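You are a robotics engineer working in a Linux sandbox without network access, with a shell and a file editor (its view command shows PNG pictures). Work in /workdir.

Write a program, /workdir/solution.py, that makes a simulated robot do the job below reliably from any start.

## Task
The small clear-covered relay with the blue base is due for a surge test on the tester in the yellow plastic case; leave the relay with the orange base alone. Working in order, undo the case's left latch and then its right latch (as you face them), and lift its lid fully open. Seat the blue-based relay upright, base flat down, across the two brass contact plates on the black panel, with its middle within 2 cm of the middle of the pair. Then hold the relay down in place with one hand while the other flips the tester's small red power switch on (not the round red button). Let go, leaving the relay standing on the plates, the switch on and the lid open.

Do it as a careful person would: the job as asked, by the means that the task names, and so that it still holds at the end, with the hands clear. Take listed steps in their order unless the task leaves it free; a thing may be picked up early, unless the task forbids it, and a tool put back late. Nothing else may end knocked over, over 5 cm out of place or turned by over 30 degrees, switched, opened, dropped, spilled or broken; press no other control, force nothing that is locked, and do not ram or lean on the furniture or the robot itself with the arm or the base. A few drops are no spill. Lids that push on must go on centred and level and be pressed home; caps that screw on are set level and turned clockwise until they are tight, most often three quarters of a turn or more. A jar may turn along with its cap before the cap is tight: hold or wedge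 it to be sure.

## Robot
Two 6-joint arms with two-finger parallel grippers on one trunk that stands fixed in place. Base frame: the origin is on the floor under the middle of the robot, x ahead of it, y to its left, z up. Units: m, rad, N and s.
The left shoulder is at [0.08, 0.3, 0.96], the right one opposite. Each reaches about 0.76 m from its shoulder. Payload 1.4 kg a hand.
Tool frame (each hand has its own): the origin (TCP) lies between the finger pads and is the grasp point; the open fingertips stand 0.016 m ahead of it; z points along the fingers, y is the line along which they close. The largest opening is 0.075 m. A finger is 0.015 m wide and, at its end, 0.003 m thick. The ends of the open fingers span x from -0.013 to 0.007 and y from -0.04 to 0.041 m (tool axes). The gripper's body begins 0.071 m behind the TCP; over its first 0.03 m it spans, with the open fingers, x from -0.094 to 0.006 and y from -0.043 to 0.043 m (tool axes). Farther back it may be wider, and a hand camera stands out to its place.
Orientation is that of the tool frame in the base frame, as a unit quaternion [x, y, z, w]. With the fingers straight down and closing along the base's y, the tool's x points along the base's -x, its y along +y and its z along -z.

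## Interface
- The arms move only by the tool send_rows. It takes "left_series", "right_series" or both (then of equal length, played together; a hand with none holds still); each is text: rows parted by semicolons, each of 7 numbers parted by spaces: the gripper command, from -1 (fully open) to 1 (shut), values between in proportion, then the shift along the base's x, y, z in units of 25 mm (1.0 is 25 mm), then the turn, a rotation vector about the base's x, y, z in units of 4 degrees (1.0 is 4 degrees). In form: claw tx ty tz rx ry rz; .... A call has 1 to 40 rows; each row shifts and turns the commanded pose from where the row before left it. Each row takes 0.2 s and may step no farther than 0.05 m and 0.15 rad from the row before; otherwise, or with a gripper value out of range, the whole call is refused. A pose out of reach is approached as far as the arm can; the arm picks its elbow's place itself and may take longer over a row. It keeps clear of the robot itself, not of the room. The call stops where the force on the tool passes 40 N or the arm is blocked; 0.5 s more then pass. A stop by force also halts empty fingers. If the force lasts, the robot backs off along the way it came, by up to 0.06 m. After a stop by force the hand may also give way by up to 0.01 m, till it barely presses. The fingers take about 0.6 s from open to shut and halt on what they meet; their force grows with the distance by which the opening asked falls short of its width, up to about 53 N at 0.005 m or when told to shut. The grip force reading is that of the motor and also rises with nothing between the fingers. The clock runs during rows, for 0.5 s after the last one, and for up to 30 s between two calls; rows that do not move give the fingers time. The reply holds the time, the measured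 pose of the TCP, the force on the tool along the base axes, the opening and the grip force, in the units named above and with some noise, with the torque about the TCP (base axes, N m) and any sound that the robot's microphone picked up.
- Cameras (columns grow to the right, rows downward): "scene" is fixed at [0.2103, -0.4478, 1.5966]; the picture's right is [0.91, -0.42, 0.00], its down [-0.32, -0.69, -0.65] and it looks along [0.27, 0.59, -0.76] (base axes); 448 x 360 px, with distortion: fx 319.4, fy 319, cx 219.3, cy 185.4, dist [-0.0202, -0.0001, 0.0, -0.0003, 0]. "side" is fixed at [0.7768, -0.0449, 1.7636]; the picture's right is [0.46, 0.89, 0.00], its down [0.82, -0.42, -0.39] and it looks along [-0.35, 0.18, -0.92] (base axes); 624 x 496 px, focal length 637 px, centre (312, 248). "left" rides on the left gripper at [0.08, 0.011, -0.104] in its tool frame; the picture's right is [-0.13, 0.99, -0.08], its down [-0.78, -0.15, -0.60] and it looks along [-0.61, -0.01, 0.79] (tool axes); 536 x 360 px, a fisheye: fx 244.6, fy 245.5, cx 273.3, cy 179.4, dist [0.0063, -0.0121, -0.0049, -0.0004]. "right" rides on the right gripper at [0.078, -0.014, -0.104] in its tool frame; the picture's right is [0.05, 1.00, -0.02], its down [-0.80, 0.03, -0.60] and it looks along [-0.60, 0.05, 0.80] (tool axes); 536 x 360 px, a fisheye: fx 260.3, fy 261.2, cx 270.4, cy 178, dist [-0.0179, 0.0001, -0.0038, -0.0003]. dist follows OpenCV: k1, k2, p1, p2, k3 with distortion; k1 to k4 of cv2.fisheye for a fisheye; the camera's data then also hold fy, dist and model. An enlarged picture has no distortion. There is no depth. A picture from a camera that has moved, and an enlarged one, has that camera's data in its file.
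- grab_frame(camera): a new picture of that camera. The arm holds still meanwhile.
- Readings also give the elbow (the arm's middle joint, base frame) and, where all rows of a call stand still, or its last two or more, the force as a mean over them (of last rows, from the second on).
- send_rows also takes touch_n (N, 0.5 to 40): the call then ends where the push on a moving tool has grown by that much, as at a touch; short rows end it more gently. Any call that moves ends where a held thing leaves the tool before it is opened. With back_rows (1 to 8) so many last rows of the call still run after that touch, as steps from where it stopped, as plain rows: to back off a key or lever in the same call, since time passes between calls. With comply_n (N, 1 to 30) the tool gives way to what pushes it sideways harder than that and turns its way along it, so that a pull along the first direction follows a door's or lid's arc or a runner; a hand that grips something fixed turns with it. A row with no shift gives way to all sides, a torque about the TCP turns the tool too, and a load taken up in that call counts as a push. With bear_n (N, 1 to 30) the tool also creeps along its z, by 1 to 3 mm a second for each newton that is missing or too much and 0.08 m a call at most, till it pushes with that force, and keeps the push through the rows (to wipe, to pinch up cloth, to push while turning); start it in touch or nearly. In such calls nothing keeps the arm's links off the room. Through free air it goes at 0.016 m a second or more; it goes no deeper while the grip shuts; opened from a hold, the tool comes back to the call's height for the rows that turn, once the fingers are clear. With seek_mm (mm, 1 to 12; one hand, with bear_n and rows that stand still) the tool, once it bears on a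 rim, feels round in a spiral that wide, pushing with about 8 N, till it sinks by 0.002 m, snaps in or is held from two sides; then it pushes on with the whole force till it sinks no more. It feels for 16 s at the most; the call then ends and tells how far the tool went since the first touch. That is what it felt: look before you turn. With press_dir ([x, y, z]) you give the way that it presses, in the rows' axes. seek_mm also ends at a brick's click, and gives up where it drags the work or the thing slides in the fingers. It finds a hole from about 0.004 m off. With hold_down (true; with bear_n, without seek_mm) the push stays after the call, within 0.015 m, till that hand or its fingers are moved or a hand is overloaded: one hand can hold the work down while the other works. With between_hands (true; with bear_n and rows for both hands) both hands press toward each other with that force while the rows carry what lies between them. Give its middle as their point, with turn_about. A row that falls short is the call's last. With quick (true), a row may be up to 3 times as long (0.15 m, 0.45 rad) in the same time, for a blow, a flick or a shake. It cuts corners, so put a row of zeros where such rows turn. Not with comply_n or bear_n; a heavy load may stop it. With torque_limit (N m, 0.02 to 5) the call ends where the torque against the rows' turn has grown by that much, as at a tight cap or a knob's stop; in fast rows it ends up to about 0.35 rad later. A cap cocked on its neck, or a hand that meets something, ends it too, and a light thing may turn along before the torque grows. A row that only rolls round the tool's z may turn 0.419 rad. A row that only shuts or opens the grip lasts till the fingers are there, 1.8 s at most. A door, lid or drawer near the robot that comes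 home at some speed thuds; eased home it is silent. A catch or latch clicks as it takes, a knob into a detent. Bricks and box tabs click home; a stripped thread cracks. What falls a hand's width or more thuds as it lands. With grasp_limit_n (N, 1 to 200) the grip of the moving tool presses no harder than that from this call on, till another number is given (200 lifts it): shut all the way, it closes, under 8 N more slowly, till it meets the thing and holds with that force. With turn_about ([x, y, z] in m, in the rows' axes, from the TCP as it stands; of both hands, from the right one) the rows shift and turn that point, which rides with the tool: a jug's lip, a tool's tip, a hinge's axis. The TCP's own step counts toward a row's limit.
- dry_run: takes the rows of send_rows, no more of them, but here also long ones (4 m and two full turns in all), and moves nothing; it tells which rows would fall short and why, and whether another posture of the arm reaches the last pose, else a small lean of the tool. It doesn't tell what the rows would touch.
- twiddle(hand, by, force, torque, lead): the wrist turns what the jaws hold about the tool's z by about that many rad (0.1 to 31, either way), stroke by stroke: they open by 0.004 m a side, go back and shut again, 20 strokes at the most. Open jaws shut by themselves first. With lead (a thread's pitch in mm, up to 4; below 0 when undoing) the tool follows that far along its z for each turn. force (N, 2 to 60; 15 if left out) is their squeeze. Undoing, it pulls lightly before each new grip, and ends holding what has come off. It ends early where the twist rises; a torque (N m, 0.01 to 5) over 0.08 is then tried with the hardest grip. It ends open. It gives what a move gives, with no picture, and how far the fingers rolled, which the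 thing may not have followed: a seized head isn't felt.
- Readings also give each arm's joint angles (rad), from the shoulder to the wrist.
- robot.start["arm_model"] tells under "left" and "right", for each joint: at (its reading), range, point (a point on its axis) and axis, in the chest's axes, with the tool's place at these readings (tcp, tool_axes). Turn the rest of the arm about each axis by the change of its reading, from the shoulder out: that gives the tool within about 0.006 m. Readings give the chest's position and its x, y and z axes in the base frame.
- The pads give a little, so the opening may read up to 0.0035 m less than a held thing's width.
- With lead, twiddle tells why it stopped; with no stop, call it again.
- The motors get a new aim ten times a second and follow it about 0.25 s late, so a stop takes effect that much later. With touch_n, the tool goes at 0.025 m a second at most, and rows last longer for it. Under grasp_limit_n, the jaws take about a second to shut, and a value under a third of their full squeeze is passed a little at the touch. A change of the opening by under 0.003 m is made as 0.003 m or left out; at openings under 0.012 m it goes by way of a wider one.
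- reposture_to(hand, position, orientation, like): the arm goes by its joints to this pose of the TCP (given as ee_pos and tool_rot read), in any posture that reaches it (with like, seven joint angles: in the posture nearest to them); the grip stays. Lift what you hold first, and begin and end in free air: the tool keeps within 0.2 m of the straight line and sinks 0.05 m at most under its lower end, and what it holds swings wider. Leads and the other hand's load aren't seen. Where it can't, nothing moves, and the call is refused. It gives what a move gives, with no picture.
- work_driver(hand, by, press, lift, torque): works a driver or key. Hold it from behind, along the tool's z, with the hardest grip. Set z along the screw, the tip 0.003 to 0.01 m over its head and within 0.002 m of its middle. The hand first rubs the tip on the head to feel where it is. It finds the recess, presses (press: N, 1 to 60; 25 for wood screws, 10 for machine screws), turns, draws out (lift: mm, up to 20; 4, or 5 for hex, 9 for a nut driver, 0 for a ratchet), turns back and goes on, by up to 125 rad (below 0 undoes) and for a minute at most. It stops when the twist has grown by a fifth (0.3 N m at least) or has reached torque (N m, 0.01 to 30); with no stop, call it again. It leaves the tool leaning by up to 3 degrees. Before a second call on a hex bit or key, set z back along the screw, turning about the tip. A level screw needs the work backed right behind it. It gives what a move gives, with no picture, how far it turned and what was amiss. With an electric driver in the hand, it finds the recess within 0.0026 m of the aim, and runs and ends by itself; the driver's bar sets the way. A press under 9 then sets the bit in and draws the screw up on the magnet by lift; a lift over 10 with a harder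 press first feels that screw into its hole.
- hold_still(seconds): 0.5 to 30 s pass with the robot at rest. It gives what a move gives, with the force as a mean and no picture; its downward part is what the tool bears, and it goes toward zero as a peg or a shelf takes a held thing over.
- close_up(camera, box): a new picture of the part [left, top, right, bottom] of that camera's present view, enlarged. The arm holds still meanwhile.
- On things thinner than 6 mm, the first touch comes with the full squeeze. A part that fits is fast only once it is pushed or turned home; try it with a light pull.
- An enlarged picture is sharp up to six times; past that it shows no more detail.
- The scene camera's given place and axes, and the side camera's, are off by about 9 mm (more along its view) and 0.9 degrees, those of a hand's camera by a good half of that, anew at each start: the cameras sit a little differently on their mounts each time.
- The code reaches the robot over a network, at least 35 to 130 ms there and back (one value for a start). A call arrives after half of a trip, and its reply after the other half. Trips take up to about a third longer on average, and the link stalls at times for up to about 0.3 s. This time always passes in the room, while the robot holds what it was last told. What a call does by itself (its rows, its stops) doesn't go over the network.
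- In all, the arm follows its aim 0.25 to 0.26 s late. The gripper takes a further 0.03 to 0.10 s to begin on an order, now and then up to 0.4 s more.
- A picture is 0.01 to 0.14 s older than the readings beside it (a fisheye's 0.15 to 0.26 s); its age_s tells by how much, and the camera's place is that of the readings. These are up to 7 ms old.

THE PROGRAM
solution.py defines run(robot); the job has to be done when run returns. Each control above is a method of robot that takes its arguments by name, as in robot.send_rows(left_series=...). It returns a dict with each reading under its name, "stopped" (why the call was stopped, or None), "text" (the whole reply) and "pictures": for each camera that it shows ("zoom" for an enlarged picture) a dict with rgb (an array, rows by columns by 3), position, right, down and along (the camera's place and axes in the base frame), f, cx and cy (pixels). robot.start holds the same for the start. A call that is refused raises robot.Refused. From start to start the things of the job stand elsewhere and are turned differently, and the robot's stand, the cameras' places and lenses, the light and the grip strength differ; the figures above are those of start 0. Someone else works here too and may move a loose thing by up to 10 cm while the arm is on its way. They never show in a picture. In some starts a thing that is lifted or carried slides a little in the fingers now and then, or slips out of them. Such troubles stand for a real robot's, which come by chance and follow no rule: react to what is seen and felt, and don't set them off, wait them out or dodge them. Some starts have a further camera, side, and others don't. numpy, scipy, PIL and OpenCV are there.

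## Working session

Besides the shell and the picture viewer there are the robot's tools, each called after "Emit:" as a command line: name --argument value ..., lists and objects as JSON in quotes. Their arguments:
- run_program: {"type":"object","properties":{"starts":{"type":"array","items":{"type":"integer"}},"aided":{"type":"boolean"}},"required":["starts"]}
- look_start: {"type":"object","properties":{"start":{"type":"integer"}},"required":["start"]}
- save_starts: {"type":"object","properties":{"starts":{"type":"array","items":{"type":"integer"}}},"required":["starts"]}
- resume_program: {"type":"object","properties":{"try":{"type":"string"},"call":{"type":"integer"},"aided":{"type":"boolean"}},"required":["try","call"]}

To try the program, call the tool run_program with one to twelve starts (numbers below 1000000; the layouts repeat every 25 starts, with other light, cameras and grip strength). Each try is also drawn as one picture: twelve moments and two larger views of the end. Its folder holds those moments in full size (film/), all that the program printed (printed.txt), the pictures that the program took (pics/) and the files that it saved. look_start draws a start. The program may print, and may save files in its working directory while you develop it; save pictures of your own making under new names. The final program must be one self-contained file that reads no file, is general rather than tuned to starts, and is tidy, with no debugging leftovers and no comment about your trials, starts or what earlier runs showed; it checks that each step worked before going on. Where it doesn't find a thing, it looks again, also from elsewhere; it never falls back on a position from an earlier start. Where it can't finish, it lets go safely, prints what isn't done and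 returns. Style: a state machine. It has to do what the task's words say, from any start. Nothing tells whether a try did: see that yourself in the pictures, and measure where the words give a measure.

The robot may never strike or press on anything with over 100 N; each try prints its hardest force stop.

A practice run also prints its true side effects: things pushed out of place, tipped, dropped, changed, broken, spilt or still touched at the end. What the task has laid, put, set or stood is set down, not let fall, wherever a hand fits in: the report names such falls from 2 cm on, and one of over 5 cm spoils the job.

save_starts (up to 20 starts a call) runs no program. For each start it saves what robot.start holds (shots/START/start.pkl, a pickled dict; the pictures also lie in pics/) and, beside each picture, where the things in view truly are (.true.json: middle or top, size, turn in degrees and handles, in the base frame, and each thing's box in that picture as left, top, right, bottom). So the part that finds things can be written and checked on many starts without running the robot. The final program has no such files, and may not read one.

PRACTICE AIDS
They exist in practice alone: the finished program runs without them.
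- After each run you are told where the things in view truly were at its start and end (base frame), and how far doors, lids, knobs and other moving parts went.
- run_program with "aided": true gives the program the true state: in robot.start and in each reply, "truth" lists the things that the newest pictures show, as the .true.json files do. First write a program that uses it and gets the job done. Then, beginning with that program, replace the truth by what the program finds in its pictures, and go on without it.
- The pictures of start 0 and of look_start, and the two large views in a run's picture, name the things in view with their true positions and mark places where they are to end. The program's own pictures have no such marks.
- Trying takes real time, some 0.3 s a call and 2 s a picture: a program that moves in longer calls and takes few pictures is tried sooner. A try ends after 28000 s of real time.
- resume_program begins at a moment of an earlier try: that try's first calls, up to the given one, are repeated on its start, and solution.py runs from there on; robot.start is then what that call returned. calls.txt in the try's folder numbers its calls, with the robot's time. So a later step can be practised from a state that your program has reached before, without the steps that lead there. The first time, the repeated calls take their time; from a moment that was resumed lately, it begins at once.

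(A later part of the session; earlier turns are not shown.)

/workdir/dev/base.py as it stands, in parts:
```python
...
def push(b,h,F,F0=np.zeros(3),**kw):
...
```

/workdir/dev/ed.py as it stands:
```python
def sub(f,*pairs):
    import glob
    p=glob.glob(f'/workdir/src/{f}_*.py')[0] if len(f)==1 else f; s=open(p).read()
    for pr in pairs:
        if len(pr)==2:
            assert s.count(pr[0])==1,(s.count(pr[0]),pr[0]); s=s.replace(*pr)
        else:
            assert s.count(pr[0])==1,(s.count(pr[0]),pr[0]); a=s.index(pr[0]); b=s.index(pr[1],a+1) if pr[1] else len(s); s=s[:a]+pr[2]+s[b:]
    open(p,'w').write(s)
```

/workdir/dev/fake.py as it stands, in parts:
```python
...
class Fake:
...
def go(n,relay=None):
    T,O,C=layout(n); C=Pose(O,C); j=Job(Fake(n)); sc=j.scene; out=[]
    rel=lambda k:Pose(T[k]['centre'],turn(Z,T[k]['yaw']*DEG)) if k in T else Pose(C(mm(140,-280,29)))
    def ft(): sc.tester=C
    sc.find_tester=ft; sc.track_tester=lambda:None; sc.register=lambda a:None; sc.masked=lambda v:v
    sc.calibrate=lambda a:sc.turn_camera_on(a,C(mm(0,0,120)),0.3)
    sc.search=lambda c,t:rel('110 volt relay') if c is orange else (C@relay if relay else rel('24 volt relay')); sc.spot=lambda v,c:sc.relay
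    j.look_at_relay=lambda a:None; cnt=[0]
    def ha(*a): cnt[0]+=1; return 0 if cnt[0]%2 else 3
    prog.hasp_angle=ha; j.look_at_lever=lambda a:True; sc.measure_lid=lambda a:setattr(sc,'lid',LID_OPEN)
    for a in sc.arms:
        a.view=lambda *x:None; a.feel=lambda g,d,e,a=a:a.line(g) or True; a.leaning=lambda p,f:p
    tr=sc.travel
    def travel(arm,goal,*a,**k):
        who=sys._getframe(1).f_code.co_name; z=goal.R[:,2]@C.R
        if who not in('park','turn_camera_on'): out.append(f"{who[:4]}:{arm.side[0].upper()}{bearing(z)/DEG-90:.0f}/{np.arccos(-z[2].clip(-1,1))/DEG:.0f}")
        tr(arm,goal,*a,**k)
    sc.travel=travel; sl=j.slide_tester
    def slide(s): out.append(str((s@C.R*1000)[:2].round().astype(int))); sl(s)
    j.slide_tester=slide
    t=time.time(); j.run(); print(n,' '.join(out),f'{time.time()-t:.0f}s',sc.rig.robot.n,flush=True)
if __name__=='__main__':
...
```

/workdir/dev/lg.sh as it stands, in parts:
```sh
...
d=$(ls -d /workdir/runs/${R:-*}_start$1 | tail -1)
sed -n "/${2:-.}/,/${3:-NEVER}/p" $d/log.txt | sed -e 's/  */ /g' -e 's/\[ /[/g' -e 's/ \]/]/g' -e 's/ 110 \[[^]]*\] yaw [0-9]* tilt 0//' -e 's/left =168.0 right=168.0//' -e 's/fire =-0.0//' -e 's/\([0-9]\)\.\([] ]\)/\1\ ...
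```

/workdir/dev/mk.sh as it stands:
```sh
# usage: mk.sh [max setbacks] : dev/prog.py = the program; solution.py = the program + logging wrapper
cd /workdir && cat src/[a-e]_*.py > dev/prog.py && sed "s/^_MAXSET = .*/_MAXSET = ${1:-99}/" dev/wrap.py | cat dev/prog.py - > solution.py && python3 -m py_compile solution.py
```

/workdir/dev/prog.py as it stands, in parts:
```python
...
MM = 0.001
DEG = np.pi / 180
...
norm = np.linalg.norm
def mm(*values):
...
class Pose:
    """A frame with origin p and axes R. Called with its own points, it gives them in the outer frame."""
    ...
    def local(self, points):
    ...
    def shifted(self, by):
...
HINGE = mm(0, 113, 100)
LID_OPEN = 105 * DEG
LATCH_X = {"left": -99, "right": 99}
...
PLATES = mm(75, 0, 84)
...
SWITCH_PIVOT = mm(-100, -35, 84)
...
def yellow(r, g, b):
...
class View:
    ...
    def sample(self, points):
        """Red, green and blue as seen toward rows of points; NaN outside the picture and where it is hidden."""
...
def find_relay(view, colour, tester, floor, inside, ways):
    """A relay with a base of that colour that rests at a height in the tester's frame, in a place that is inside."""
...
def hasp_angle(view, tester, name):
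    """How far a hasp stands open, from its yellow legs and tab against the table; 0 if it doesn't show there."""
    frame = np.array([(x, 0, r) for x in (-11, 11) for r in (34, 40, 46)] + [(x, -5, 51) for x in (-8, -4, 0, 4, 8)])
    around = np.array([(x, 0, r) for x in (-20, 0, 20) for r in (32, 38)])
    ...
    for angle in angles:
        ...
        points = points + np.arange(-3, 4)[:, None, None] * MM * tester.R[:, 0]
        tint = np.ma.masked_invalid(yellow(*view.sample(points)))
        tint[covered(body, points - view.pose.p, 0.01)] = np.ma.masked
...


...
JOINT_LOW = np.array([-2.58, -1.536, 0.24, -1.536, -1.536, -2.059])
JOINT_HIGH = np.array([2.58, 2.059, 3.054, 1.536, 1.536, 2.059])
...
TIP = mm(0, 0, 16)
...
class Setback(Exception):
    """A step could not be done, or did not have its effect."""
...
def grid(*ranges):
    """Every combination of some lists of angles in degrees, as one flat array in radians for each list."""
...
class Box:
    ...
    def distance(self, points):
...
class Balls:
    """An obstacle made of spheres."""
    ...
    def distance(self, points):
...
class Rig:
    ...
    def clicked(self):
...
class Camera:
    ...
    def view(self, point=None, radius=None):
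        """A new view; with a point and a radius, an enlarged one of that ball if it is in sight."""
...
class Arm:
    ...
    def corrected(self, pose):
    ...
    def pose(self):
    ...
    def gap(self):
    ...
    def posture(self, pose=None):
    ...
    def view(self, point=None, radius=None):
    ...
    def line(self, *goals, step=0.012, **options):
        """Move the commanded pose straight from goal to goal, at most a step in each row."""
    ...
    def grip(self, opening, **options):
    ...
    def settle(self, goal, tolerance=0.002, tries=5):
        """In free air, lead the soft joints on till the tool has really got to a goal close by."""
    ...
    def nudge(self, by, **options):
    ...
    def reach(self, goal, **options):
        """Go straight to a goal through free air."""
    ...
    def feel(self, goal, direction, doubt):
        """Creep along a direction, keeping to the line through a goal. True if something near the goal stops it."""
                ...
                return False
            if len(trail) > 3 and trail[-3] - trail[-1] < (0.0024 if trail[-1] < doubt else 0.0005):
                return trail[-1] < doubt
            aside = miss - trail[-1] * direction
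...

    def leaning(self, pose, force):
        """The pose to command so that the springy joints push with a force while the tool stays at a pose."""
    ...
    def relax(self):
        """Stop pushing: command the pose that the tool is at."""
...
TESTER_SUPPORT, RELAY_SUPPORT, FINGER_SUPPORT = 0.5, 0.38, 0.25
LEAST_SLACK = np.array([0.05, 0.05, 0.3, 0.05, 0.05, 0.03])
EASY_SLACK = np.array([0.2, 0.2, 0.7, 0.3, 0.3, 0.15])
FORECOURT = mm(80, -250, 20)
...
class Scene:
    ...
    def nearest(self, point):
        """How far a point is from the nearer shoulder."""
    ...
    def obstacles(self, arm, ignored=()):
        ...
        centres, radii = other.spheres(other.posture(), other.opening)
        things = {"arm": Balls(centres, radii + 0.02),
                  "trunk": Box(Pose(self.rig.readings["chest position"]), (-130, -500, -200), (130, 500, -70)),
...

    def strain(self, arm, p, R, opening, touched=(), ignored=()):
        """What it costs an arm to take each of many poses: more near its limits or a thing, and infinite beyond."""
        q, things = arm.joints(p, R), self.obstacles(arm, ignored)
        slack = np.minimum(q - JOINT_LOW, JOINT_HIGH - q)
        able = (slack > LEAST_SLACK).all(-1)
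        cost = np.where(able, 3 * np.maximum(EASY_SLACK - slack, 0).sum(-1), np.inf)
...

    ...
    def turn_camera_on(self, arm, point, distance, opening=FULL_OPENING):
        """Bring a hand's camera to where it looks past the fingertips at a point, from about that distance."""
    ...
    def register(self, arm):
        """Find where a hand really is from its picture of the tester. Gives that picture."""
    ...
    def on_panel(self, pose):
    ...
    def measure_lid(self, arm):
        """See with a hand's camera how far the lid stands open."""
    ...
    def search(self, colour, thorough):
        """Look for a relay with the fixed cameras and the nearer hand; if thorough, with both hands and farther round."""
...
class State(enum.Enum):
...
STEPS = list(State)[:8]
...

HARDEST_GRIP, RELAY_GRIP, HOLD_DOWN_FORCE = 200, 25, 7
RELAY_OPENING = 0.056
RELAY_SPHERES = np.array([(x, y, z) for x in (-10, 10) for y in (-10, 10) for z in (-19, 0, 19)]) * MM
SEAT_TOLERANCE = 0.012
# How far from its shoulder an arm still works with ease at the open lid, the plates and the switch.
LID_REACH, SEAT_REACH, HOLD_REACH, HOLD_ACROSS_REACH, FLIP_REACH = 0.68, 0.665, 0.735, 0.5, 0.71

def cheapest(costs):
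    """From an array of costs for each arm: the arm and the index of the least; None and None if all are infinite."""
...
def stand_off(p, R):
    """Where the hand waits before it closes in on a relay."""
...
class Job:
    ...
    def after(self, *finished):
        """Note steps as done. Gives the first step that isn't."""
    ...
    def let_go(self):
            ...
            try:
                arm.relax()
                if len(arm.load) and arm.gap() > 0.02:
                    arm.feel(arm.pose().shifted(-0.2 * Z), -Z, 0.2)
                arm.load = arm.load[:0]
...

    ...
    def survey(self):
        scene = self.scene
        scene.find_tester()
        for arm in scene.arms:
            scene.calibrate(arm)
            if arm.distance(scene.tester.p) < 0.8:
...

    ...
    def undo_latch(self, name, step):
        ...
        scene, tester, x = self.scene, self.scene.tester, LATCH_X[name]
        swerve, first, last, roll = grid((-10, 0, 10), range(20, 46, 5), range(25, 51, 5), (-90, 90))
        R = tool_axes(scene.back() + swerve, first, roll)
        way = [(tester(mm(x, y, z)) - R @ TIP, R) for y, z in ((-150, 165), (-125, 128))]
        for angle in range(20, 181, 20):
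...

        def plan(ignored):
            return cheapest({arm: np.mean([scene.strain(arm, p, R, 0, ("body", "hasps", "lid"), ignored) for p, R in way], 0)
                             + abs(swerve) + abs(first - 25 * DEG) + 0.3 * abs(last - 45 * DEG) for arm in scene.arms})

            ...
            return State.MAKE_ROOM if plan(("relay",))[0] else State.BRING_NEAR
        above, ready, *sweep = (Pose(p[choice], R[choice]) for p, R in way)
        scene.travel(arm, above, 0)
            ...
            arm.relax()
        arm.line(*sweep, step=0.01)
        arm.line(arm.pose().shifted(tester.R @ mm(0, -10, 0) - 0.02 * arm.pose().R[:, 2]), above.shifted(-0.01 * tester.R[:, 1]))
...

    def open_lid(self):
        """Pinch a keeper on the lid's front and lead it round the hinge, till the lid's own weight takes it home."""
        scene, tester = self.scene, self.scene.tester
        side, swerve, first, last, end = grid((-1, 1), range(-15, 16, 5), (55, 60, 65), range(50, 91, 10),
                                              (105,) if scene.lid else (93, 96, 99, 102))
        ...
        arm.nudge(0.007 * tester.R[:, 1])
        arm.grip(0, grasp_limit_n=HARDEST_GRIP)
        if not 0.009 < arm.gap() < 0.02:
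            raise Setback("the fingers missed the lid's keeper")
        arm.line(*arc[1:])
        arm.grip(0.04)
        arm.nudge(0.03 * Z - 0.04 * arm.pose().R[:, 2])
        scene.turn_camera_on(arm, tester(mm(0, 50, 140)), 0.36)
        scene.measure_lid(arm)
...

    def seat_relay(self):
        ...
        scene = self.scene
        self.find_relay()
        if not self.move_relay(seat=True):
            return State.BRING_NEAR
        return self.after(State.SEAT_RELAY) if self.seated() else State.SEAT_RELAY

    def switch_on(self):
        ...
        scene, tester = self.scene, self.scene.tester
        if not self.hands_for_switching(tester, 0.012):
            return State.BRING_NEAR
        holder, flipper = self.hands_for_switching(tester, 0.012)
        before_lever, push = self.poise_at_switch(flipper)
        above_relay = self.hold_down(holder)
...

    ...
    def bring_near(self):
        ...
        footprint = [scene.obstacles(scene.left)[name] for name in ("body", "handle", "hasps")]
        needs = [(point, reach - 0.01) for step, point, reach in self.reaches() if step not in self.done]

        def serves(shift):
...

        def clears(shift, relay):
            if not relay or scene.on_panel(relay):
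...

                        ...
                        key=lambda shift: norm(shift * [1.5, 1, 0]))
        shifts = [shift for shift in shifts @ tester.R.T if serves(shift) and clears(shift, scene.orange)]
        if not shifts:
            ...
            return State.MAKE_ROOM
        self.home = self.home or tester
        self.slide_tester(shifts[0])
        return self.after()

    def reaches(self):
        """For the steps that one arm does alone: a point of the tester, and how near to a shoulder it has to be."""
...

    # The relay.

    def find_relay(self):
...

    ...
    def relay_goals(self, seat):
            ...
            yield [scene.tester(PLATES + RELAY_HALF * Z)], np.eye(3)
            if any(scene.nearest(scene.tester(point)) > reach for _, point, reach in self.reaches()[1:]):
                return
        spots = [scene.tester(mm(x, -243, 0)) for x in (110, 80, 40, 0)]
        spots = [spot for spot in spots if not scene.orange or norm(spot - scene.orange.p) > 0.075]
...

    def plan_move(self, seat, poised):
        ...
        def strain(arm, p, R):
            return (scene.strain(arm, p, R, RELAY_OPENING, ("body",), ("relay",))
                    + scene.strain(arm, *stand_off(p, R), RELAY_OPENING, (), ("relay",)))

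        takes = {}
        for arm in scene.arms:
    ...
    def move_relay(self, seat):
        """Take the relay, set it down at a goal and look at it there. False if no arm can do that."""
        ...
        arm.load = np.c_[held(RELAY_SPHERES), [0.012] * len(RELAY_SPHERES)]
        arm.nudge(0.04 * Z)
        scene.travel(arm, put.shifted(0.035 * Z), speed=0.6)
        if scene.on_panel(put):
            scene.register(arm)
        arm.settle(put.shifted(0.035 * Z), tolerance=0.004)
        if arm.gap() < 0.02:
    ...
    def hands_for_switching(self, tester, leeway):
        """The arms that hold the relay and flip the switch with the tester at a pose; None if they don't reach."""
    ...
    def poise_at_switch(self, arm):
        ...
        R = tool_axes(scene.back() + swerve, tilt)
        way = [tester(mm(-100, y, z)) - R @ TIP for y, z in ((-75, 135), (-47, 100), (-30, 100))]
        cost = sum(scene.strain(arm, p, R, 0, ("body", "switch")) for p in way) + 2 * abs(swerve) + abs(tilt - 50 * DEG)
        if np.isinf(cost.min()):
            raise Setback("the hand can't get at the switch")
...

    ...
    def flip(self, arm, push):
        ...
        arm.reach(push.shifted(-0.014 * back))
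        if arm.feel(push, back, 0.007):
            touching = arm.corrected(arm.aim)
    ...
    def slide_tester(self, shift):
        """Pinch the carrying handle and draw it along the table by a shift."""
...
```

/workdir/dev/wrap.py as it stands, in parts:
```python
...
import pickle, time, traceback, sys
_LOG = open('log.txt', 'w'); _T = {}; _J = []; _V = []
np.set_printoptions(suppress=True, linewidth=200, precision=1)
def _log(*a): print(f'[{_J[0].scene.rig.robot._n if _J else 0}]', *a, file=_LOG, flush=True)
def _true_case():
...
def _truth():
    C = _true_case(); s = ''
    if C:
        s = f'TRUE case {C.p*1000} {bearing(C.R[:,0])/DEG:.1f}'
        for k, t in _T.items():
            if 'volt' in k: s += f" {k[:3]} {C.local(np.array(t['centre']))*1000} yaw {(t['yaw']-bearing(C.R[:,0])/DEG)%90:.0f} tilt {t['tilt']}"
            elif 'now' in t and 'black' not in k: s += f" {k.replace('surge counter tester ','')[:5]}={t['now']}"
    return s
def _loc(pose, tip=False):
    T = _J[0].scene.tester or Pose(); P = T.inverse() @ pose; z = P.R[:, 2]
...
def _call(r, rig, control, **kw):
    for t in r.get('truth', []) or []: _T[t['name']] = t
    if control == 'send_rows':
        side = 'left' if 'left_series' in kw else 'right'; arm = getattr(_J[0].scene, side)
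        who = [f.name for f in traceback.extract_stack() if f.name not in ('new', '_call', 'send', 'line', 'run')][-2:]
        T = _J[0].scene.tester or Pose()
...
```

```bash
cd /workdir/dev && python3 - <<'E'
from ed import sub
sub('b',("tint = np.ma.masked_invalid(yellow(*view.sample(points)))","tint = np.ma.masked_invalid(np.maximum(yellow(*view.sample(points)), 0))"))
sub('c',("""            if len(trail) > 3 and trail[-3] - trail[-1] < (0.0024 if trail[-1] < doubt else 0.0005):
""","""            steps = 2 if trail[-1] < 0.004 else 3
            if len(trail) > steps + 1 and np.ptp(trail[-1 - steps:]) < (0.0012 * steps if trail[-1] < doubt else MM):
"""))
sub('d',("LEAST_SLACK = np.array([0.05, 0.05, 0.3, 0.05, 0.05, 0.03])\nEASY_SLACK = np.array([0.2, 0.2, 0.7, 0.3, 0.3, 0.15])",
 "LEAST_SLACK = np.array([0.05, 0.05, 0.45, 0.05, 0.05, 0.03])\nEASY_SLACK = np.array([0.2, 0.2, 0.95, 0.3, 0.3, 0.15])"),
 ("Balls(centres, radii + 0.02)","Balls(centres, radii + 0.055)"))
sub('e',
("LID_REACH, SEAT_REACH, HOLD_REACH, HOLD_ACROSS_REACH, FLIP_REACH = 0.68, 0.665, 0.735, 0.5, 0.71","LID_REACH, SEAT_REACH, HOLD_REACH, HOLD_ACROSS_REACH, FLIP_REACH = 0.68, 0.64, 0.715, 0.5, 0.695"),
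("HARDEST_GRIP, RELAY_GRIP, HOLD_DOWN_FORCE = 200, 25, 7","HARDEST_GRIP, RELAY_GRIP, KEEPER_GRIP, HOLD_DOWN_FORCE = 200, 25, 15, 7"),
("for y, z in ((-150, 165), (-125, 128))]","for y, z in ((-150, 165), (-125, 128), (-100, 126))]"),
("""cheapest({arm: np.mean([scene.strain(arm, p, R, 0, ("body", "hasps", "lid"), ignored) for p, R in way], 0)""",
 """cheapest({arm: np.max([scene.strain(arm, p, R, 0, ("body", "hasps", "lid"), ignored) for p, R in way], 0)"""),
("        above, ready, *sweep =","        arm.line(*sweep, step=0.01)","""        above, ready, against_lid, *sweep = (Pose(p[choice], R[choice]) for p, R in way)
        scene.travel(arm, above, 0)
        scene.register(arm)
        arm.reach(ready)
        arm.nudge(against_lid.p - ready.p, step=0.004)
        for _ in range(4):
            arm.line(arm.leaning(Pose(arm.pose().p, ready.R), tester.R @ [0, 4, -12]), step=0.004)
            if tester.local(arm.pose()(TIP))[2] < 0.118:
                break
        arm.grip(0.012, grasp_limit_n=HARDEST_GRIP)
        arm.opening = 0
        arm.relax()
"""),
("""        arm.grip(0, grasp_limit_n=HARDEST_GRIP)
        if not 0.009 < arm.gap() < 0.02:""","""        arm.grip(0, grasp_limit_n=KEEPER_GRIP * (1 + 2 * scene.variety))
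        if not 0.009 < arm.gap() < 0.021:"""),
("        arm.line(*arc[1:])\n","        self.home = self.home or tester\n        arm.line(*arc[1:], step=0.009)\n"),
("scene.turn_camera_on(arm, tester(mm(0, 50, 140)), 0.36)","scene.turn_camera_on(arm, tester(mm(0, 50, 140)), 0.36, 0)"),
("""        way = [tester(mm(-100, y, z)) - R @ TIP for y, z in ((-75, 135), (-47, 100), (-30, 100))]
""","""        way = [tester(mm(-100, y, z)) - R @ TIP for y, z in ((-75, 135), (-47, 100), (-30, 100))]
        way[0] += np.maximum(0.165 - tester.local(way[0] + R @ arm.mount.p)[:, 2:], 0) * Z
"""),
("        if arm.feel(push, back, 0.007):","        arm.relax()\n\n    # The tester.","""        arm.feel(push, back, 0.005)
        touching = arm.corrected(arm.aim)
        for force in range(2, 23, 2):
            if rig.clicked() or (arm.pose().p - push.p) @ back > 0.014:
                break
            arm.line(arm.leaning(touching, force * back))
"""))
sub('fake.py',("""/{np.arccos(-z[2].clip(-1,1))/DEG:.0f}")""","""/{np.arccos(-z[2].clip(-1,1))/DEG:.0f}"); lo.append(9)"""),
("out=[]\n","out=[]; lo=[9]\n"),
("    tr=sc.travel\n","""    for a in sc.arms:
        def send(poses,a=a,old=a.send,**k):
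            lo[-1]=min([lo[-1]]+[a.posture(p)[2] for p in poses if not {'turn_camera_on','park'}&{f.name for f in traceback.extract_stack()}]); old(poses,**k)
        a.send=send
    tr=sc.travel
"""),
("out.append(str((s@C.R*1000)[:2].round().astype(int))); sl(s)","out.append(str((s@C.R*1000)[:2].round().astype(int))); lo.append(9); sl(s)"),
("' '.join(out)","' '.join(o+(f'(e{l:.2f})' if l<1 else '') for o,l in zip(out,lo[1:]))"))
sub('wrap.py',("    if control == 'send_rows':\n        side = 'left' if 'left_series' in kw else 'right'; arm = getattr(_J[0].scene, side)\n        who","""    C = _true_case()
    if C and '24 volt relay' in _T:
        now = np.r_[C.p, C.local(np.array(_T['24 volt relay']['centre']))]
        if _P and (norm((now - _P[0])[3:]) > 0.004 and not any(len(a.load) for a in _J[0].scene.arms) and norm(np.array(_T['24 volt relay']['centre']) - _P[1]) > 0.002): _log('   MOVED relay', now[3:] * 1000, 'tilt', _T['24 volt relay']['tilt']); _P.clear()
        if not _P or any(len(a.load) for a in _J[0].scene.arms): _P[:] = [now, np.array(_T['24 volt relay']['centre'])]
    if control == 'send_rows':
        side = 'left' if 'left_series' in kw else 'right'; arm = getattr(_J[0].scene, side)
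        who"""),("_J = []; _V = []","_J = []; _V = []; _P = []"))
E
sh mk.sh 3; nproc; seq 0 24 | xargs -P 4 -n 7 python3 fake.py | sort -n | sed -e 's/undo:/u/g' -e 's/open:/o/g' -e 's/move:/m/g' -e 's/pois:/p/g' -e 's/hold:/h/g' -e 's/slid:/s/g' -e 's/\[ */[/g'
```

```text
2
0 uL-10/25 uL-10/25 uR0/40 uR0/40 oL0/55(e0.87) mL-90/50 mL-40/50(e0.55) [0 -40] sL0/40 pL0/55 hR12/65(e0.93) [0 40] sL0/40 4s 128
Not done: switching on while the relay is held down; checking the result.
Not done: switching on while the relay is held down; checking the result.
Not done: undoing the right latch; opening the lid; seating the relay on the plates; switching on while the relay is held down; checking the result.
Setback in sliding the tester within reach: no hand can get at the tester's handle.
Setback in sliding the tester within reach: no hand can get at the tester's handle.
Setback in sliding the tester within reach: no hand can get at the tester's handle.
Setback in sliding the tester within reach: no hand can get at the tester's handle.
Setback in sliding the tester within reach: no hand can get at the tester's handle.
Setback in sliding the tester within reach: no hand can get at the tester's handle.
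Setback in sliding the tester within reach: no hand can get at the tester's handle.
Setback in sliding the tester within reach: no hand can get at the tester's handle.
Setback in sliding the tester within reach: no hand can get at the tester's handle.
Setback in sliding the tester within reach: no hand can get at the tester's handle.
Setback in sliding the tester within reach: no hand can get at the tester's handle.
Setback in sliding the tester within reach: no hand can get at the tester's handle.
Setback in sliding the tester within reach: no hand can get at the tester's handle.
Setback in sliding the tester within reach: no hand can get at the tester's handle.
Setback in undoing the left latch: the hasp doesn't hang open.
Setback in undoing the left latch: the hasp doesn't hang open.
Setback in undoing the left latch: the hasp doesn't hang open.
Setback in undoing the left latch: the hasp doesn't hang open.
Setback in undoing the left latch: the hasp doesn't hang open.
Setback in undoing the left latch: the hasp doesn't hang open.
Setback in undoing the left latch: the hasp doesn't hang open.
Setback in undoing the left latch: the hasp doesn't hang open.
Setback in undoing the left latch: the hasp doesn't hang open.
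Setback in undoing the left latch: the hasp doesn't hang open.
Setback in undoing the left latch: the hasp doesn't hang open.
Setback in undoing the left latch: the hasp doesn't hang open.
Setback in undoing the left latch: the hasp doesn't hang open.
Setback in undoing the left latch: the hasp doesn't hang open.
Setback in undoing the left latch: the hasp doesn't hang open.
Setback in undoing the left latch: the hasp doesn't hang open.
Setback in undoing the left latch: the hasp doesn't hang open.
Setback in undoing the left latch: the hasp doesn't hang open.
Setback in undoing the left latch: the hasp doesn't hang open.
Setback in undoing the left latch: the hasp doesn't hang open.
Setback in undoing the left latch: the hasp doesn't hang open.
Setback in undoing the left latch: the hasp doesn't hang open.
Setback in undoing the left latch: the hasp doesn't hang open.
Setback in undoing the left latch: the hasp doesn't hang open.
Setback in undoing the left latch: the hasp doesn't hang open.
Setback in undoing the right latch: the hasp doesn't hang open.
Setback in undoing the right latch: the hasp doesn't hang open.
Setback in undoing the right latch: the hasp doesn't hang open.
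Setback in undoing the right latch: the hasp doesn't hang open.
Setback in undoing the right latch: the hasp doesn't hang open.
Setback in undoing the right latch: the hasp doesn't hang open.
Setback in undoing the right latch: the hasp doesn't hang open.
Setback in undoing the right latch: the hasp doesn't hang open.
Setback in undoing the right latch: the hasp doesn't hang open.
Setback in undoing the right latch: the hasp doesn't hang open.
Setback in undoing the right latch: the hasp doesn't hang open.
Setback in undoing the right latch: the hasp doesn't hang open.
Setback in undoing the right latch: the hasp doesn't hang open.
Setback in undoing the right latch: the hasp doesn't hang open.
Setback in undoing the right latch: the hasp doesn't hang open.
Setback in undoing the right latch: the hasp doesn't hang open.
Setback in undoing the right latch: the hasp doesn't hang open.
Setback in undoing the right latch: the hasp doesn't hang open.
Setback in undoing the right latch: the hasp doesn't hang open.
Setback in undoing the right latch: the hasp doesn't hang open.
Setback in undoing the right latch: the hasp doesn't hang open.
Setback in undoing the right latch: the hasp doesn't hang open.
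Setback in undoing the right latch: the hasp doesn't hang open.
Setback in undoing the right latch: the hasp doesn't hang open.
1 uR0/30 uR0/25 uR0/40 uR0/40 oL-15/60 [-20 -70] sR0/40 mR-70/50 mR0/50 pL-5/50 hR5/55 [20 70] sR0/35 5s 132
2 uR0/35 uR0/30 uR0/45 uR0/45 oL-5/60 [0 -80] sR0/40 mR-63/50 mR-10/50 pL0/50 hR7/55 [0 80] sR0/35 5s 132
3 uR0/25 uR0/25 uR0/25 uR0/25 oR0/55(e0.93) mR-260/40 mR-20/40 [-20 -130] sR0/25 pL-10/70 hR7/20 [20 130] sR-10/25 3s 138
4 uR0/25 uR0/25 uR0/25 uR0/25 oR0/55(e0.98) mR-166/40 mR-60/40 [-20 -110] sR-5/25 pL-5/70 hR7/15 [20 110] sR-10/25 3s 136
5 uL-10/25 uL-10/25 uR0/45 uR0/45 oL0/60(e0.97) [-30 -60] sR0/40 mR-23/35 mR-40/35 mL-40/50 mL-50/50 pL0/50 hR1/60 [30 60] sR0/40 4s 142
6 uL-10/25 uL-10/25 mL-143/30 mL-90/30 mL-90/35 mL0/35 mL-90/20 mL-120/20 mL-120/20 mL-100/20 mL-100/20 mL-100/45 mL-20/45 mL-110/10 mL-110/10 mL-110/35 mL-80/30 6s 106
7 uR0/25 uR0/20 uR0/25 uR0/25 oR0/55 mR-33/35 mR0/35 [-40 -140] sR-10/25 pL-10/70 hR3/20 [38 135] sR-10/25 4s 138
8 uR10/35 uR0/45 uR0/30 uR0/30 oL0/60 mL-35/50 mL-60/50 pL0/50 hR6/65 4s 108
9 uR0/25 uR0/25 uR0/30 uR0/30 oL-15/60 mR-18/50 mR-10/50(e0.96) pL0/50 hR7/55 5s 108
10 uR0/30 uR0/30 mR9/35 mR-100/35 uR0/30 uR0/30 oL-10/60 mR-100/55 mR-10/55(e0.79) pL0/50 hR1/60 5s 118
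11 uR0/25 uR0/20 uR0/25 uR0/25 oR0/55 mR-99/35 mR-40/35 [-10 -90] [-10 -90] [-10 -90] [-10 -90] [-10 -90] [-10 -90] [-10 -90] 2s 96
12 uR0/40 uR0/40 uR0/40 uR0/40 oL0/60 mL-47/50 mL-60/50(e0.91) pL0/50 hR-1/70(e0.94) 3s 108
13 uR0/35 uR0/35 uR0/30 uR0/30 oL-10/60 mR-26/55 mR0/55(e0.77) pL0/50 hR5/60 3s 108
14 uR0/25 uR0/25 uR0/25 uR0/25 oR0/55(e0.98) mR-81/45 mR-30/45 [-30 -120] sR0/25 pL0/70 hR8/20 [29 116] sR-5/25 4s 136
15 uL-10/25 uL-10/25 uR0/25 uR0/25 oL0/55(e0.94) mR-242/50 mR10/50 pL0/50 hR15/50 5s 108
16 uL-10/25 uL-10/25 uR0/25 uR0/25 oL0/55(e0.95) mR72/55 mR10/55(e0.92) pL0/50 hR11/60 4s 108
17 uR0/25 uR0/20 uR0/25 uR0/25 [0 -20] sR0/35 oR0/55(e0.94) mR-110/45 mR-20/45 pL-15/40 hR2/50 5s 117
18 uR0/45 uR0/45 uR0/45(e0.99) uR0/45(e0.99) oL-10/60 [-60 -60] sR-0/40 mL-37/50(e0.84) mL-60/50(e0.80) pL0/50 hR4/65 [57 57] sR-0/40 4s 132
19 uR10/45 uR10/45 uR0/45 uR0/45 oL-5/60(e0.93) [-40 -80] sR0/40 mL-113/50 mL-60/50 pL0/50 hR1/60 [40 80] sR0/40 3s 134
20 uR-10/25 uR0/20 uR0/25 uR0/25 oR0/55 mR-95/40 mR-60/40 [-30 -90] sR-10/25 pL-15/70 hR6/20 [30 90] sR-10/25 2s 134
21 uR0/25 uR0/20 uR0/25 uR0/25 oR0/55(e0.91) mR-65/30 mR-10/30 [-60 -150] [-60 -150] [-60 -150] [-60 -150] [-60 -150] [-60 -150] [-60 -150] 4s 96
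22 uL-10/25 uL-10/25 uR0/25 uR0/25 oL10/55 mL-30/45 mL-50/45 pL0/50 hR10/55 4s 108
23 uR0/35 uR0/35 uR-10/40 uR-10/40 oL0/60 mL-121/50 mL-70/50(e0.97) pL0/50 hR7/75(e0.88) 5s 108
24 uR0/45 uR0/45 uR0/35 uR0/35 oL0/60 mL-33/50 mL-60/50(e0.72) pL0/50 hR5/65(e0.94) 4s 108
```

```bash
cd /workdir/dev && python3 - <<'E'
from ed import sub
sub('d',("LEAST_SLACK = np.array([0.05, 0.05, 0.45, 0.05, 0.05, 0.03])\nEASY_SLACK = np.array([0.2, 0.2, 0.95, 0.3, 0.3, 0.15])",
 "# How far each joint has to stay, and likes to stay, from its low and its high end. A straight elbow is hard to steer.\nLEAST_SLACK = np.array([0.05, 0.05, 0.5, 0.05, 0.05, 0.03] + [0.05, 0.05, 0.2, 0.05, 0.05, 0.03])\nEASY_SLACK = np.array([0.2, 0.2, 0.95, 0.3, 0.3, 0.15] + [0.2, 0.2, 0.6, 0.3, 0.3, 0.15])"),
 ("slack = np.minimum(q - JOINT_LOW, JOINT_HIGH - q)","slack = np.hstack([q - JOINT_LOW, JOINT_HIGH - q])"),
 ("able = (slack > LEAST_SLACK).all(-1)","able = (slack > LEAST_SLACK / (1 + self.variety)).all(-1)"))
sub('e',("(-125, 128), (-100, 126))]","(-125, 128), (-111, 126))]"),
("range(20, 46, 5), range(25, 51, 5)","range(20, 51, 5), range(25, 51, 5)"),
("arm.nudge(against_lid.p - ready.p, step=0.004)","arm.nudge(against_lid.p - ready.p + 0.01 * tester.R[:, 1], step=0.004)"),
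("""        scene = self.scene
        self.find_relay()
        if not self.move_relay(seat=True):
""","""        self.find_relay()
        if not (self.within_reach(State.SEAT_RELAY, self.scene.tester, LEEWAY) and self.move_relay(seat=True)):
"""),
("""        if not self.hands_for_switching(tester, 0.012):
            return State.BRING_NEAR
        holder, flipper = self.hands_for_switching(tester, 0.012)
""","""        if not self.within_reach(State.SWITCH_ON, tester, LEEWAY):
            return State.BRING_NEAR
        holder, flipper = self.hands_for_switching(tester, LEEWAY)
"""),
("""        scene, tester = self.scene, self.scene.tester
        if not self.within_reach(State.SWITCH_ON""","""        tester = self.scene.tester
        if not self.within_reach(State.SWITCH_ON"""),
("= 0.68, 0.64, 0.715, 0.5, 0.695\n","= 0.67, 0.635, 0.715, 0.5, 0.695\nLEEWAY = 0.015\n"),
("        needs = [(point, reach - 0.01)","        def clears(","\n"),
("        shifts = [shift for shift in shifts @ tester.R.T if serves(shift)","    # The relay.","""        shifts = [shift for shift in shifts @ tester.R.T if clears(shift, scene.orange)]
        for last in (State.SWITCH_ON, State.SEAT_RELAY):
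            steps = {self.after(), *STEPS[:STEPS.index(last) + 1]} - self.done
            serving = [shift for shift in shifts if all(self.within_reach(step, tester.shifted(shift), 0) for step in steps)]
            for shift in serving:
                if clears(shift, scene.relay):
                    self.home = self.home or tester
                    self.slide_tester(shift)
                    return self.after()
        if not serving:
            raise Setback("the tester can't be brought within reach")
        return State.MAKE_ROOM

    def within_reach(self, step, tester, leeway):
        \"\"\"Whether the arms would do a step with ease if the tester stood at a pose.\"\"\"
        scene = self.scene
        if step is State.OPEN_LID:
            return min(scene.nearest(tester(mm(x, 140, 0))) for x in LATCH_X.values()) < LID_REACH + leeway
        if step is State.SEAT_RELAY:
            places = [PLATES] + ([scene.tester.local(scene.relay.p)] if scene.on_panel(scene.relay) else [])
            return max(scene.nearest(tester(place)) for place in places) < SEAT_REACH + leeway
        return step is not State.SWITCH_ON or bool(self.hands_for_switching(tester, leeway))

"""),
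("""            if any(scene.nearest(scene.tester(point)) > reach for _, point, reach in self.reaches()[1:]):
                return
""",""),
("""            return (scene.strain(arm, p, R, RELAY_OPENING, ("body",), ("relay",))
                    + scene.strain(arm, *stand_off(p, R), RELAY_OPENING, (), ("relay",)))
""","""            return (scene.strain(arm, p, R, RELAY_OPENING, ("body",), ("relay",))
                    + scene.strain(arm, p + LIFT, R, RELAY_OPENING, ("body",), ("relay",)) / 2
                    + scene.strain(arm, *stand_off(p, R), RELAY_OPENING, (), ("relay",)) / 2)
"""),
("        arm.nudge(0.04 * Z)\n        scene.travel(arm, put.shifted(0.035 * Z), speed=0.6)","        arm.nudge(LIFT)\n        scene.travel(arm, put.shifted(LIFT), speed=0.6)"),
("arm.settle(put.shifted(0.035 * Z), tolerance=0.004)","arm.settle(put.shifted(LIFT), tolerance=0.004)"),
("RELAY_OPENING = 0.056\n","RELAY_OPENING = 0.056\nLIFT = 0.035 * Z\n"))
sub('fake.py',("return 0 if cnt[0]%2 else 3","return 3"))
open('fk.sh','w').write("""cd /workdir/dev; (if [ $# = 0 ]; then seq 0 24; else echo $*; fi) | xargs -P 2 -n 13 python3 fake.py | sort -n | uniq -c | sed -e 's/^ *1 //' -e 's/undo:/u/g' -e 's/open:/o/g' -e 's/move:/m/g' -e 's/pois:/p/g' -e 's/hold:/h/g' -e 's/slid:/s/g' -e 's/\\[ */[/g'\n""")
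E
sh mk.sh 3; sh fk.sh
```

```text
0 uL-10/25 uR0/40 oL0/60(e0.87) [0 -50] sL0/40 mR-0/50 mR-60/50 mL-60/50 mL-30/50 pL0/50 hR13/65 [0 50] sL0/40 2s 110
Not done: undoing the right latch; opening the lid; seating the relay on the plates; switching on while the relay is held down; putting the tester back in its place; checking the result.
Setback in sliding the tester within reach: the tester can't be brought within reach.
1 uR0/25 uR0/40 oL-15/60 [0 -70] sR0/40 mR20/50 mR-10/50 pL-10/50 hR3/55 [0 70] sR0/40 2s 102
2 uR0/30 uR0/40 oL-5/60 [-10 -70] sR0/40 mR-63/50 mR-10/50 pL0/50 hR8/55 [10 70] sR0/40 2s 102
3 uR0/25 uR0/25 oR0/55 mR-260/40 mR-10/40 [-20 -130] sR0/25 pL-15/70 hR7/25 [20 130] sR0/25 2s 108
4 uR0/25 uR0/25 oR0/55 mR-76/45 mR-10/45 [-20 -110] sR0/25 pL-10/70 hR7/20 [20 110] sR0/25 2s 106
5 uR10/45 uR0/45 oL0/60(e0.97) [-20 -60] sR0/40 mR-23/45 mR10/45 mL-80/50 mL-50/50(e0.97) pL0/50 hR-0/65 [19 57] sR0/40 2s 110
6 uL-10/25 [0 -20] sL0/40 [0 -20] sL0/40 [0 -20] sL0/30 [0 -20] sL0/35 [0 -20] sL-5/35 [0 -20] sL0/30 [0 120] sL-5/35 2s 90
7 uR0/25 uR0/25 oR0/55 mR-33/40 mR0/40 [-40 -140] sR0/25 pL-10/70 hR3/20 [38 135] sR-5/25 2s 108
8 uR0/50 uR0/30 oL0/60 mL-35/50 mL-60/50 pL0/50 hR6/65 2s 78
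9 uR0/25 uR0/25 oL-15/60 mR-18/50 mR-10/50(e0.96) pL0/50 hR7/55 2s 78
10 uR0/30 mR9/35 mR-100/35 uR0/30 oL-10/60 [-20 -40] sR0/40 mR-10/55 mR-10/55 pL0/50 hR3/55 [18 36] sR0/40 3s 108
11 uR0/25 uR0/25 oR0/55 mR-9/35 mR0/35 [-10 -90] sR0/25 pL-45/70 hR-10/20 [10 90] sR0/25 2s 104
12 uR0/40 uR0/40 oL0/60 mL-47/50 mL-60/50(e0.92) pL0/50 hR-1/70(e0.94) 2s 78
13 uR0/35 uR0/30 oL-10/60 [0 -50] sR0/40 mR-26/50 mR-10/50 pL0/50 hR5/50 [0 50] sR0/40 2s 100
14 uR0/25 uR0/25 oR0/55 mR-81/50 mR0/50 [-30 -120] sR0/40 pL0/70 hR18/20 [29 116] sR0/40 2s 106
15 uL-10/25 uR0/25 oL0/60(e0.94) mR-242/50 mR10/50 pL0/50 hR15/50 2s 78
16 uL-10/25 uR0/25 oL0/60(e0.95) [10 -30] sR0/40 mR-18/50 mR10/50 pL0/50 hR10/55 [-10  30] sR0/40 2s 98
17 uR0/25 uR0/25 [0 -20] sR0/40 oR0/55(e0.94) mR-110/45 mR-20/45 pL-15/40 hR2/50 [0 20] sR0/40 2s 96
18 uR-0/40 uR-0/40(e0.77) oL-10/60 [-50 -70] sR-0/40 mR53/55 mR-0/55(e0.87) pL0/50 hR4/60 [50 70] sR-0/40 2s 104
19 uR0/50 uR0/45 oL-5/60(e0.93) [-30 -80] sR0/40 mL-113/50 mL-60/50(e1.00) pL0/50 hR-0/60 [28 75] sR0/40 2s 102
20 uR0/25 uR0/25 oR0/55 mR85/30 mR0/30 [-30 -90] sR0/25 pL-10/70 hR6/25 [30 90] sR0/25 2s 104
21 uR0/25 uR0/25 oR0/55 mR-65/40 mR-50/40 [-60 -150] sR-5/25 pL-40/65 hR-9/20 [59 149] sR-10/25 2s 110
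22 uL-10/25 uR0/25 oL0/60 mL-30/45 mL-50/45 pL0/50 hR10/55 2s 78
23 uR0/35 uR0/45 oL0/60 mL-121/50 mL-70/50(e0.97) pL0/50 hR7/75(e0.88) 2s 78
24 uR0/45 uR0/30(e0.90) oL0/60 [-10 -30] sR0/25 mL-33/50 mL-60/50 pL0/50 hR5/60 [10 30] sR0/40 2s 98
```

```bash
cd /workdir/dev && python3 - <<'E'
from ed import sub
sub('e',("grid((-10, 0, 10), range(20, 51, 5)","grid(range(-20, 21, 10), range(20, 51, 5)"),
("+ abs(swerve) + abs(first - 25 * DEG)","+ 2 * abs(swerve) + 1.5 * abs(first - 25 * DEG)"),
("grid(range(-45, 46, 5), range(35, 76, 5))","grid(range(-25, 26, 5), range(35, 76, 5))"),
("distance(tester(SWITCH_PIVOT)) < FLIP_REACH","distance(tester(SWITCH_PIVOT - 0.14 * Y)) < FLIP_REACH"),
("0.5, 0.695\n","0.5, 0.59\n"),
("the plates and the switch.","the plates and before the switch."))
E
sh mk.sh 3; sh fk.sh 3 4 6 7 11 14 17 20 21 18 19 24
```

```text
3 uR0/25 uR0/25 oR0/55 mR-260/40 mR-10/40 [-20 -110] sR0/30 pL-15/70 hR6/20 [20 110] sR0/30 2s 106
4 uR0/25 uR0/25 oR0/55 mR-76/45 mR-10/45 [-40 -80] sR0/35 pL-15/70 hR9/20 [40 80] sR0/35 2s 104
6 uL-10/25 uL-20/40(e0.93) oL0/60 mL-143/40 mL-80/40 [-60 -190] sL0/40 pR-15/70 hL-77/20 [60 190] sL0/25 2s 114
7 uR0/25 uR0/25 oR0/55 mR-33/40 mR0/40 [-50 -120] sR0/25 pL-15/70 hR5/20 [50 120] sR0/25 2s 108
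11 uR0/25 uR0/25 oR0/55 mR-9/35 mR0/35 [-40 -80] sR0/25 pL-25/65 hR-6/25 [40 80] sR-10/25 2s 104
14 uR0/25 uR0/25 oR0/55 mR-81/50 mR0/50 [-30 -90] sR0/40 pL-15/70 hR17/20 [30 90] sR0/40 2s 104
17 uR0/25 uR0/25 [0 -20] sR0/40 oR0/55(e0.94) mR-110/45 mR-20/45 pL-15/40 hR2/50 [0 20] sR0/40 2s 96
18 uR-0/40 uR-0/40(e0.77) oL-10/60 [-50 -70] sR-0/40 mR53/55 mR-10/55(e0.88) pL0/50 hR4/60 [50 70] sR-0/40 2s 104
19 uR0/50 uR0/45 oL-5/60(e0.93) [-30 -80] sR0/40 mL-113/50 mL-60/50(e1.00) pL0/50 hR-0/60 [28 75] sR0/40 2s 102
20 uR0/25 uR0/25 oR0/55 mR85/30 mR0/30 [-20 -80] sR0/25 pL-20/70 hR4/10 [19 78] sR0/25 2s 102
21 uR0/25 uR0/25 oR0/55 mR-65/40 mR-50/40 [-70 -150] sR-5/25 pL-25/70 hR-7/15 [68 145] sR-10/25 2s 110
24 uR0/45 uR0/30(e0.90) oL0/60 [-10 -30] sR0/25 mL-33/50 mL-60/50 pL0/50 hR5/60 [10 30] sR0/40 2s 98
```

```bash
cd /workdir/dev && python3 - <<'E'
from ed import sub
sub('e',("""        scene.travel(arm, before, 0.04)
        scene.register(arm)
""","""        if scene.lid:
            scene.turn_camera_on(arm, tester(HINGE), 0.36, 0)
            scene.measure_lid(arm)
            scene.register(arm)
            if abs(scene.lid - first_angle) > 5 * DEG:
                return self.after(State.OPEN_LID) if scene.lid == LID_OPEN else State.OPEN_LID
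        scene.travel(arm, before, 0.04)
        if not scene.lid:
            scene.register(arm)
"""),
("""        scene, tester = self.scene, self.scene.tester
        side, swerve, first, last, end""","""        scene, tester, first_angle = self.scene, self.scene.tester, self.scene.lid
        side, swerve, first, last, end"""))
E
cat > sm.py <<'E'
import glob,re,sys
runs=sorted(glob.glob('/workdir/runs/*_start*')); b=sys.argv[1] if sys.argv[1:] else runs[-1].split('/')[-1][:3]
for d in runs:
    if d.split('/')[-1][:3]!=b: continue
    L=open(d+'/log.txt').read().split('\n'); seq=''; low={}; notes=[]
    for i,l in enumerate(L):
        l=re.sub(r'\s+',' ',l).replace('[ ','['); n=l.split(' ')[0]
        m=re.search(r'== (\w+) -> (\w+)',l)
        if m: seq+=' '+''.join(w[0] for w in m[1].split('_'))+n[1:-1]
        if '!!' in l: seq+=' !'+n[1:-1]; notes.append(l.split('TRUE')[0][:130])
        if 'MOVED' in l: notes.append(l+' @'+re.sub(r'\s+',' ',L[i+1]).split(' tip')[0][:40])
        m=re.search(r'fit (register|track_tester|calibrate|look_at_relay) \w+ ([\d.]+)',l)
        if m and float(m[2])<low.get(m[1][:3],(9,))[0]: low[m[1][:3]]=(float(m[2]),n)
    t='\n'.join(L)
    rel=[re.sub(r'\s+',' ',x).split()[-1] for x in re.findall(r'move_relay/grip 3 tip \[(.*?)\].*gap 5',t)]
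    print(d.split('_')[-1],seq,'|',' '.join(f'{k}{v[0]}{v[1]}' for k,v in low.items()),'| flips',t.count('switch_on/flip'),'rel z',*rel)
    for x in notes[:8]: print('     ',x)
E
sh mk.sh 3
```

```text
(no output)
```

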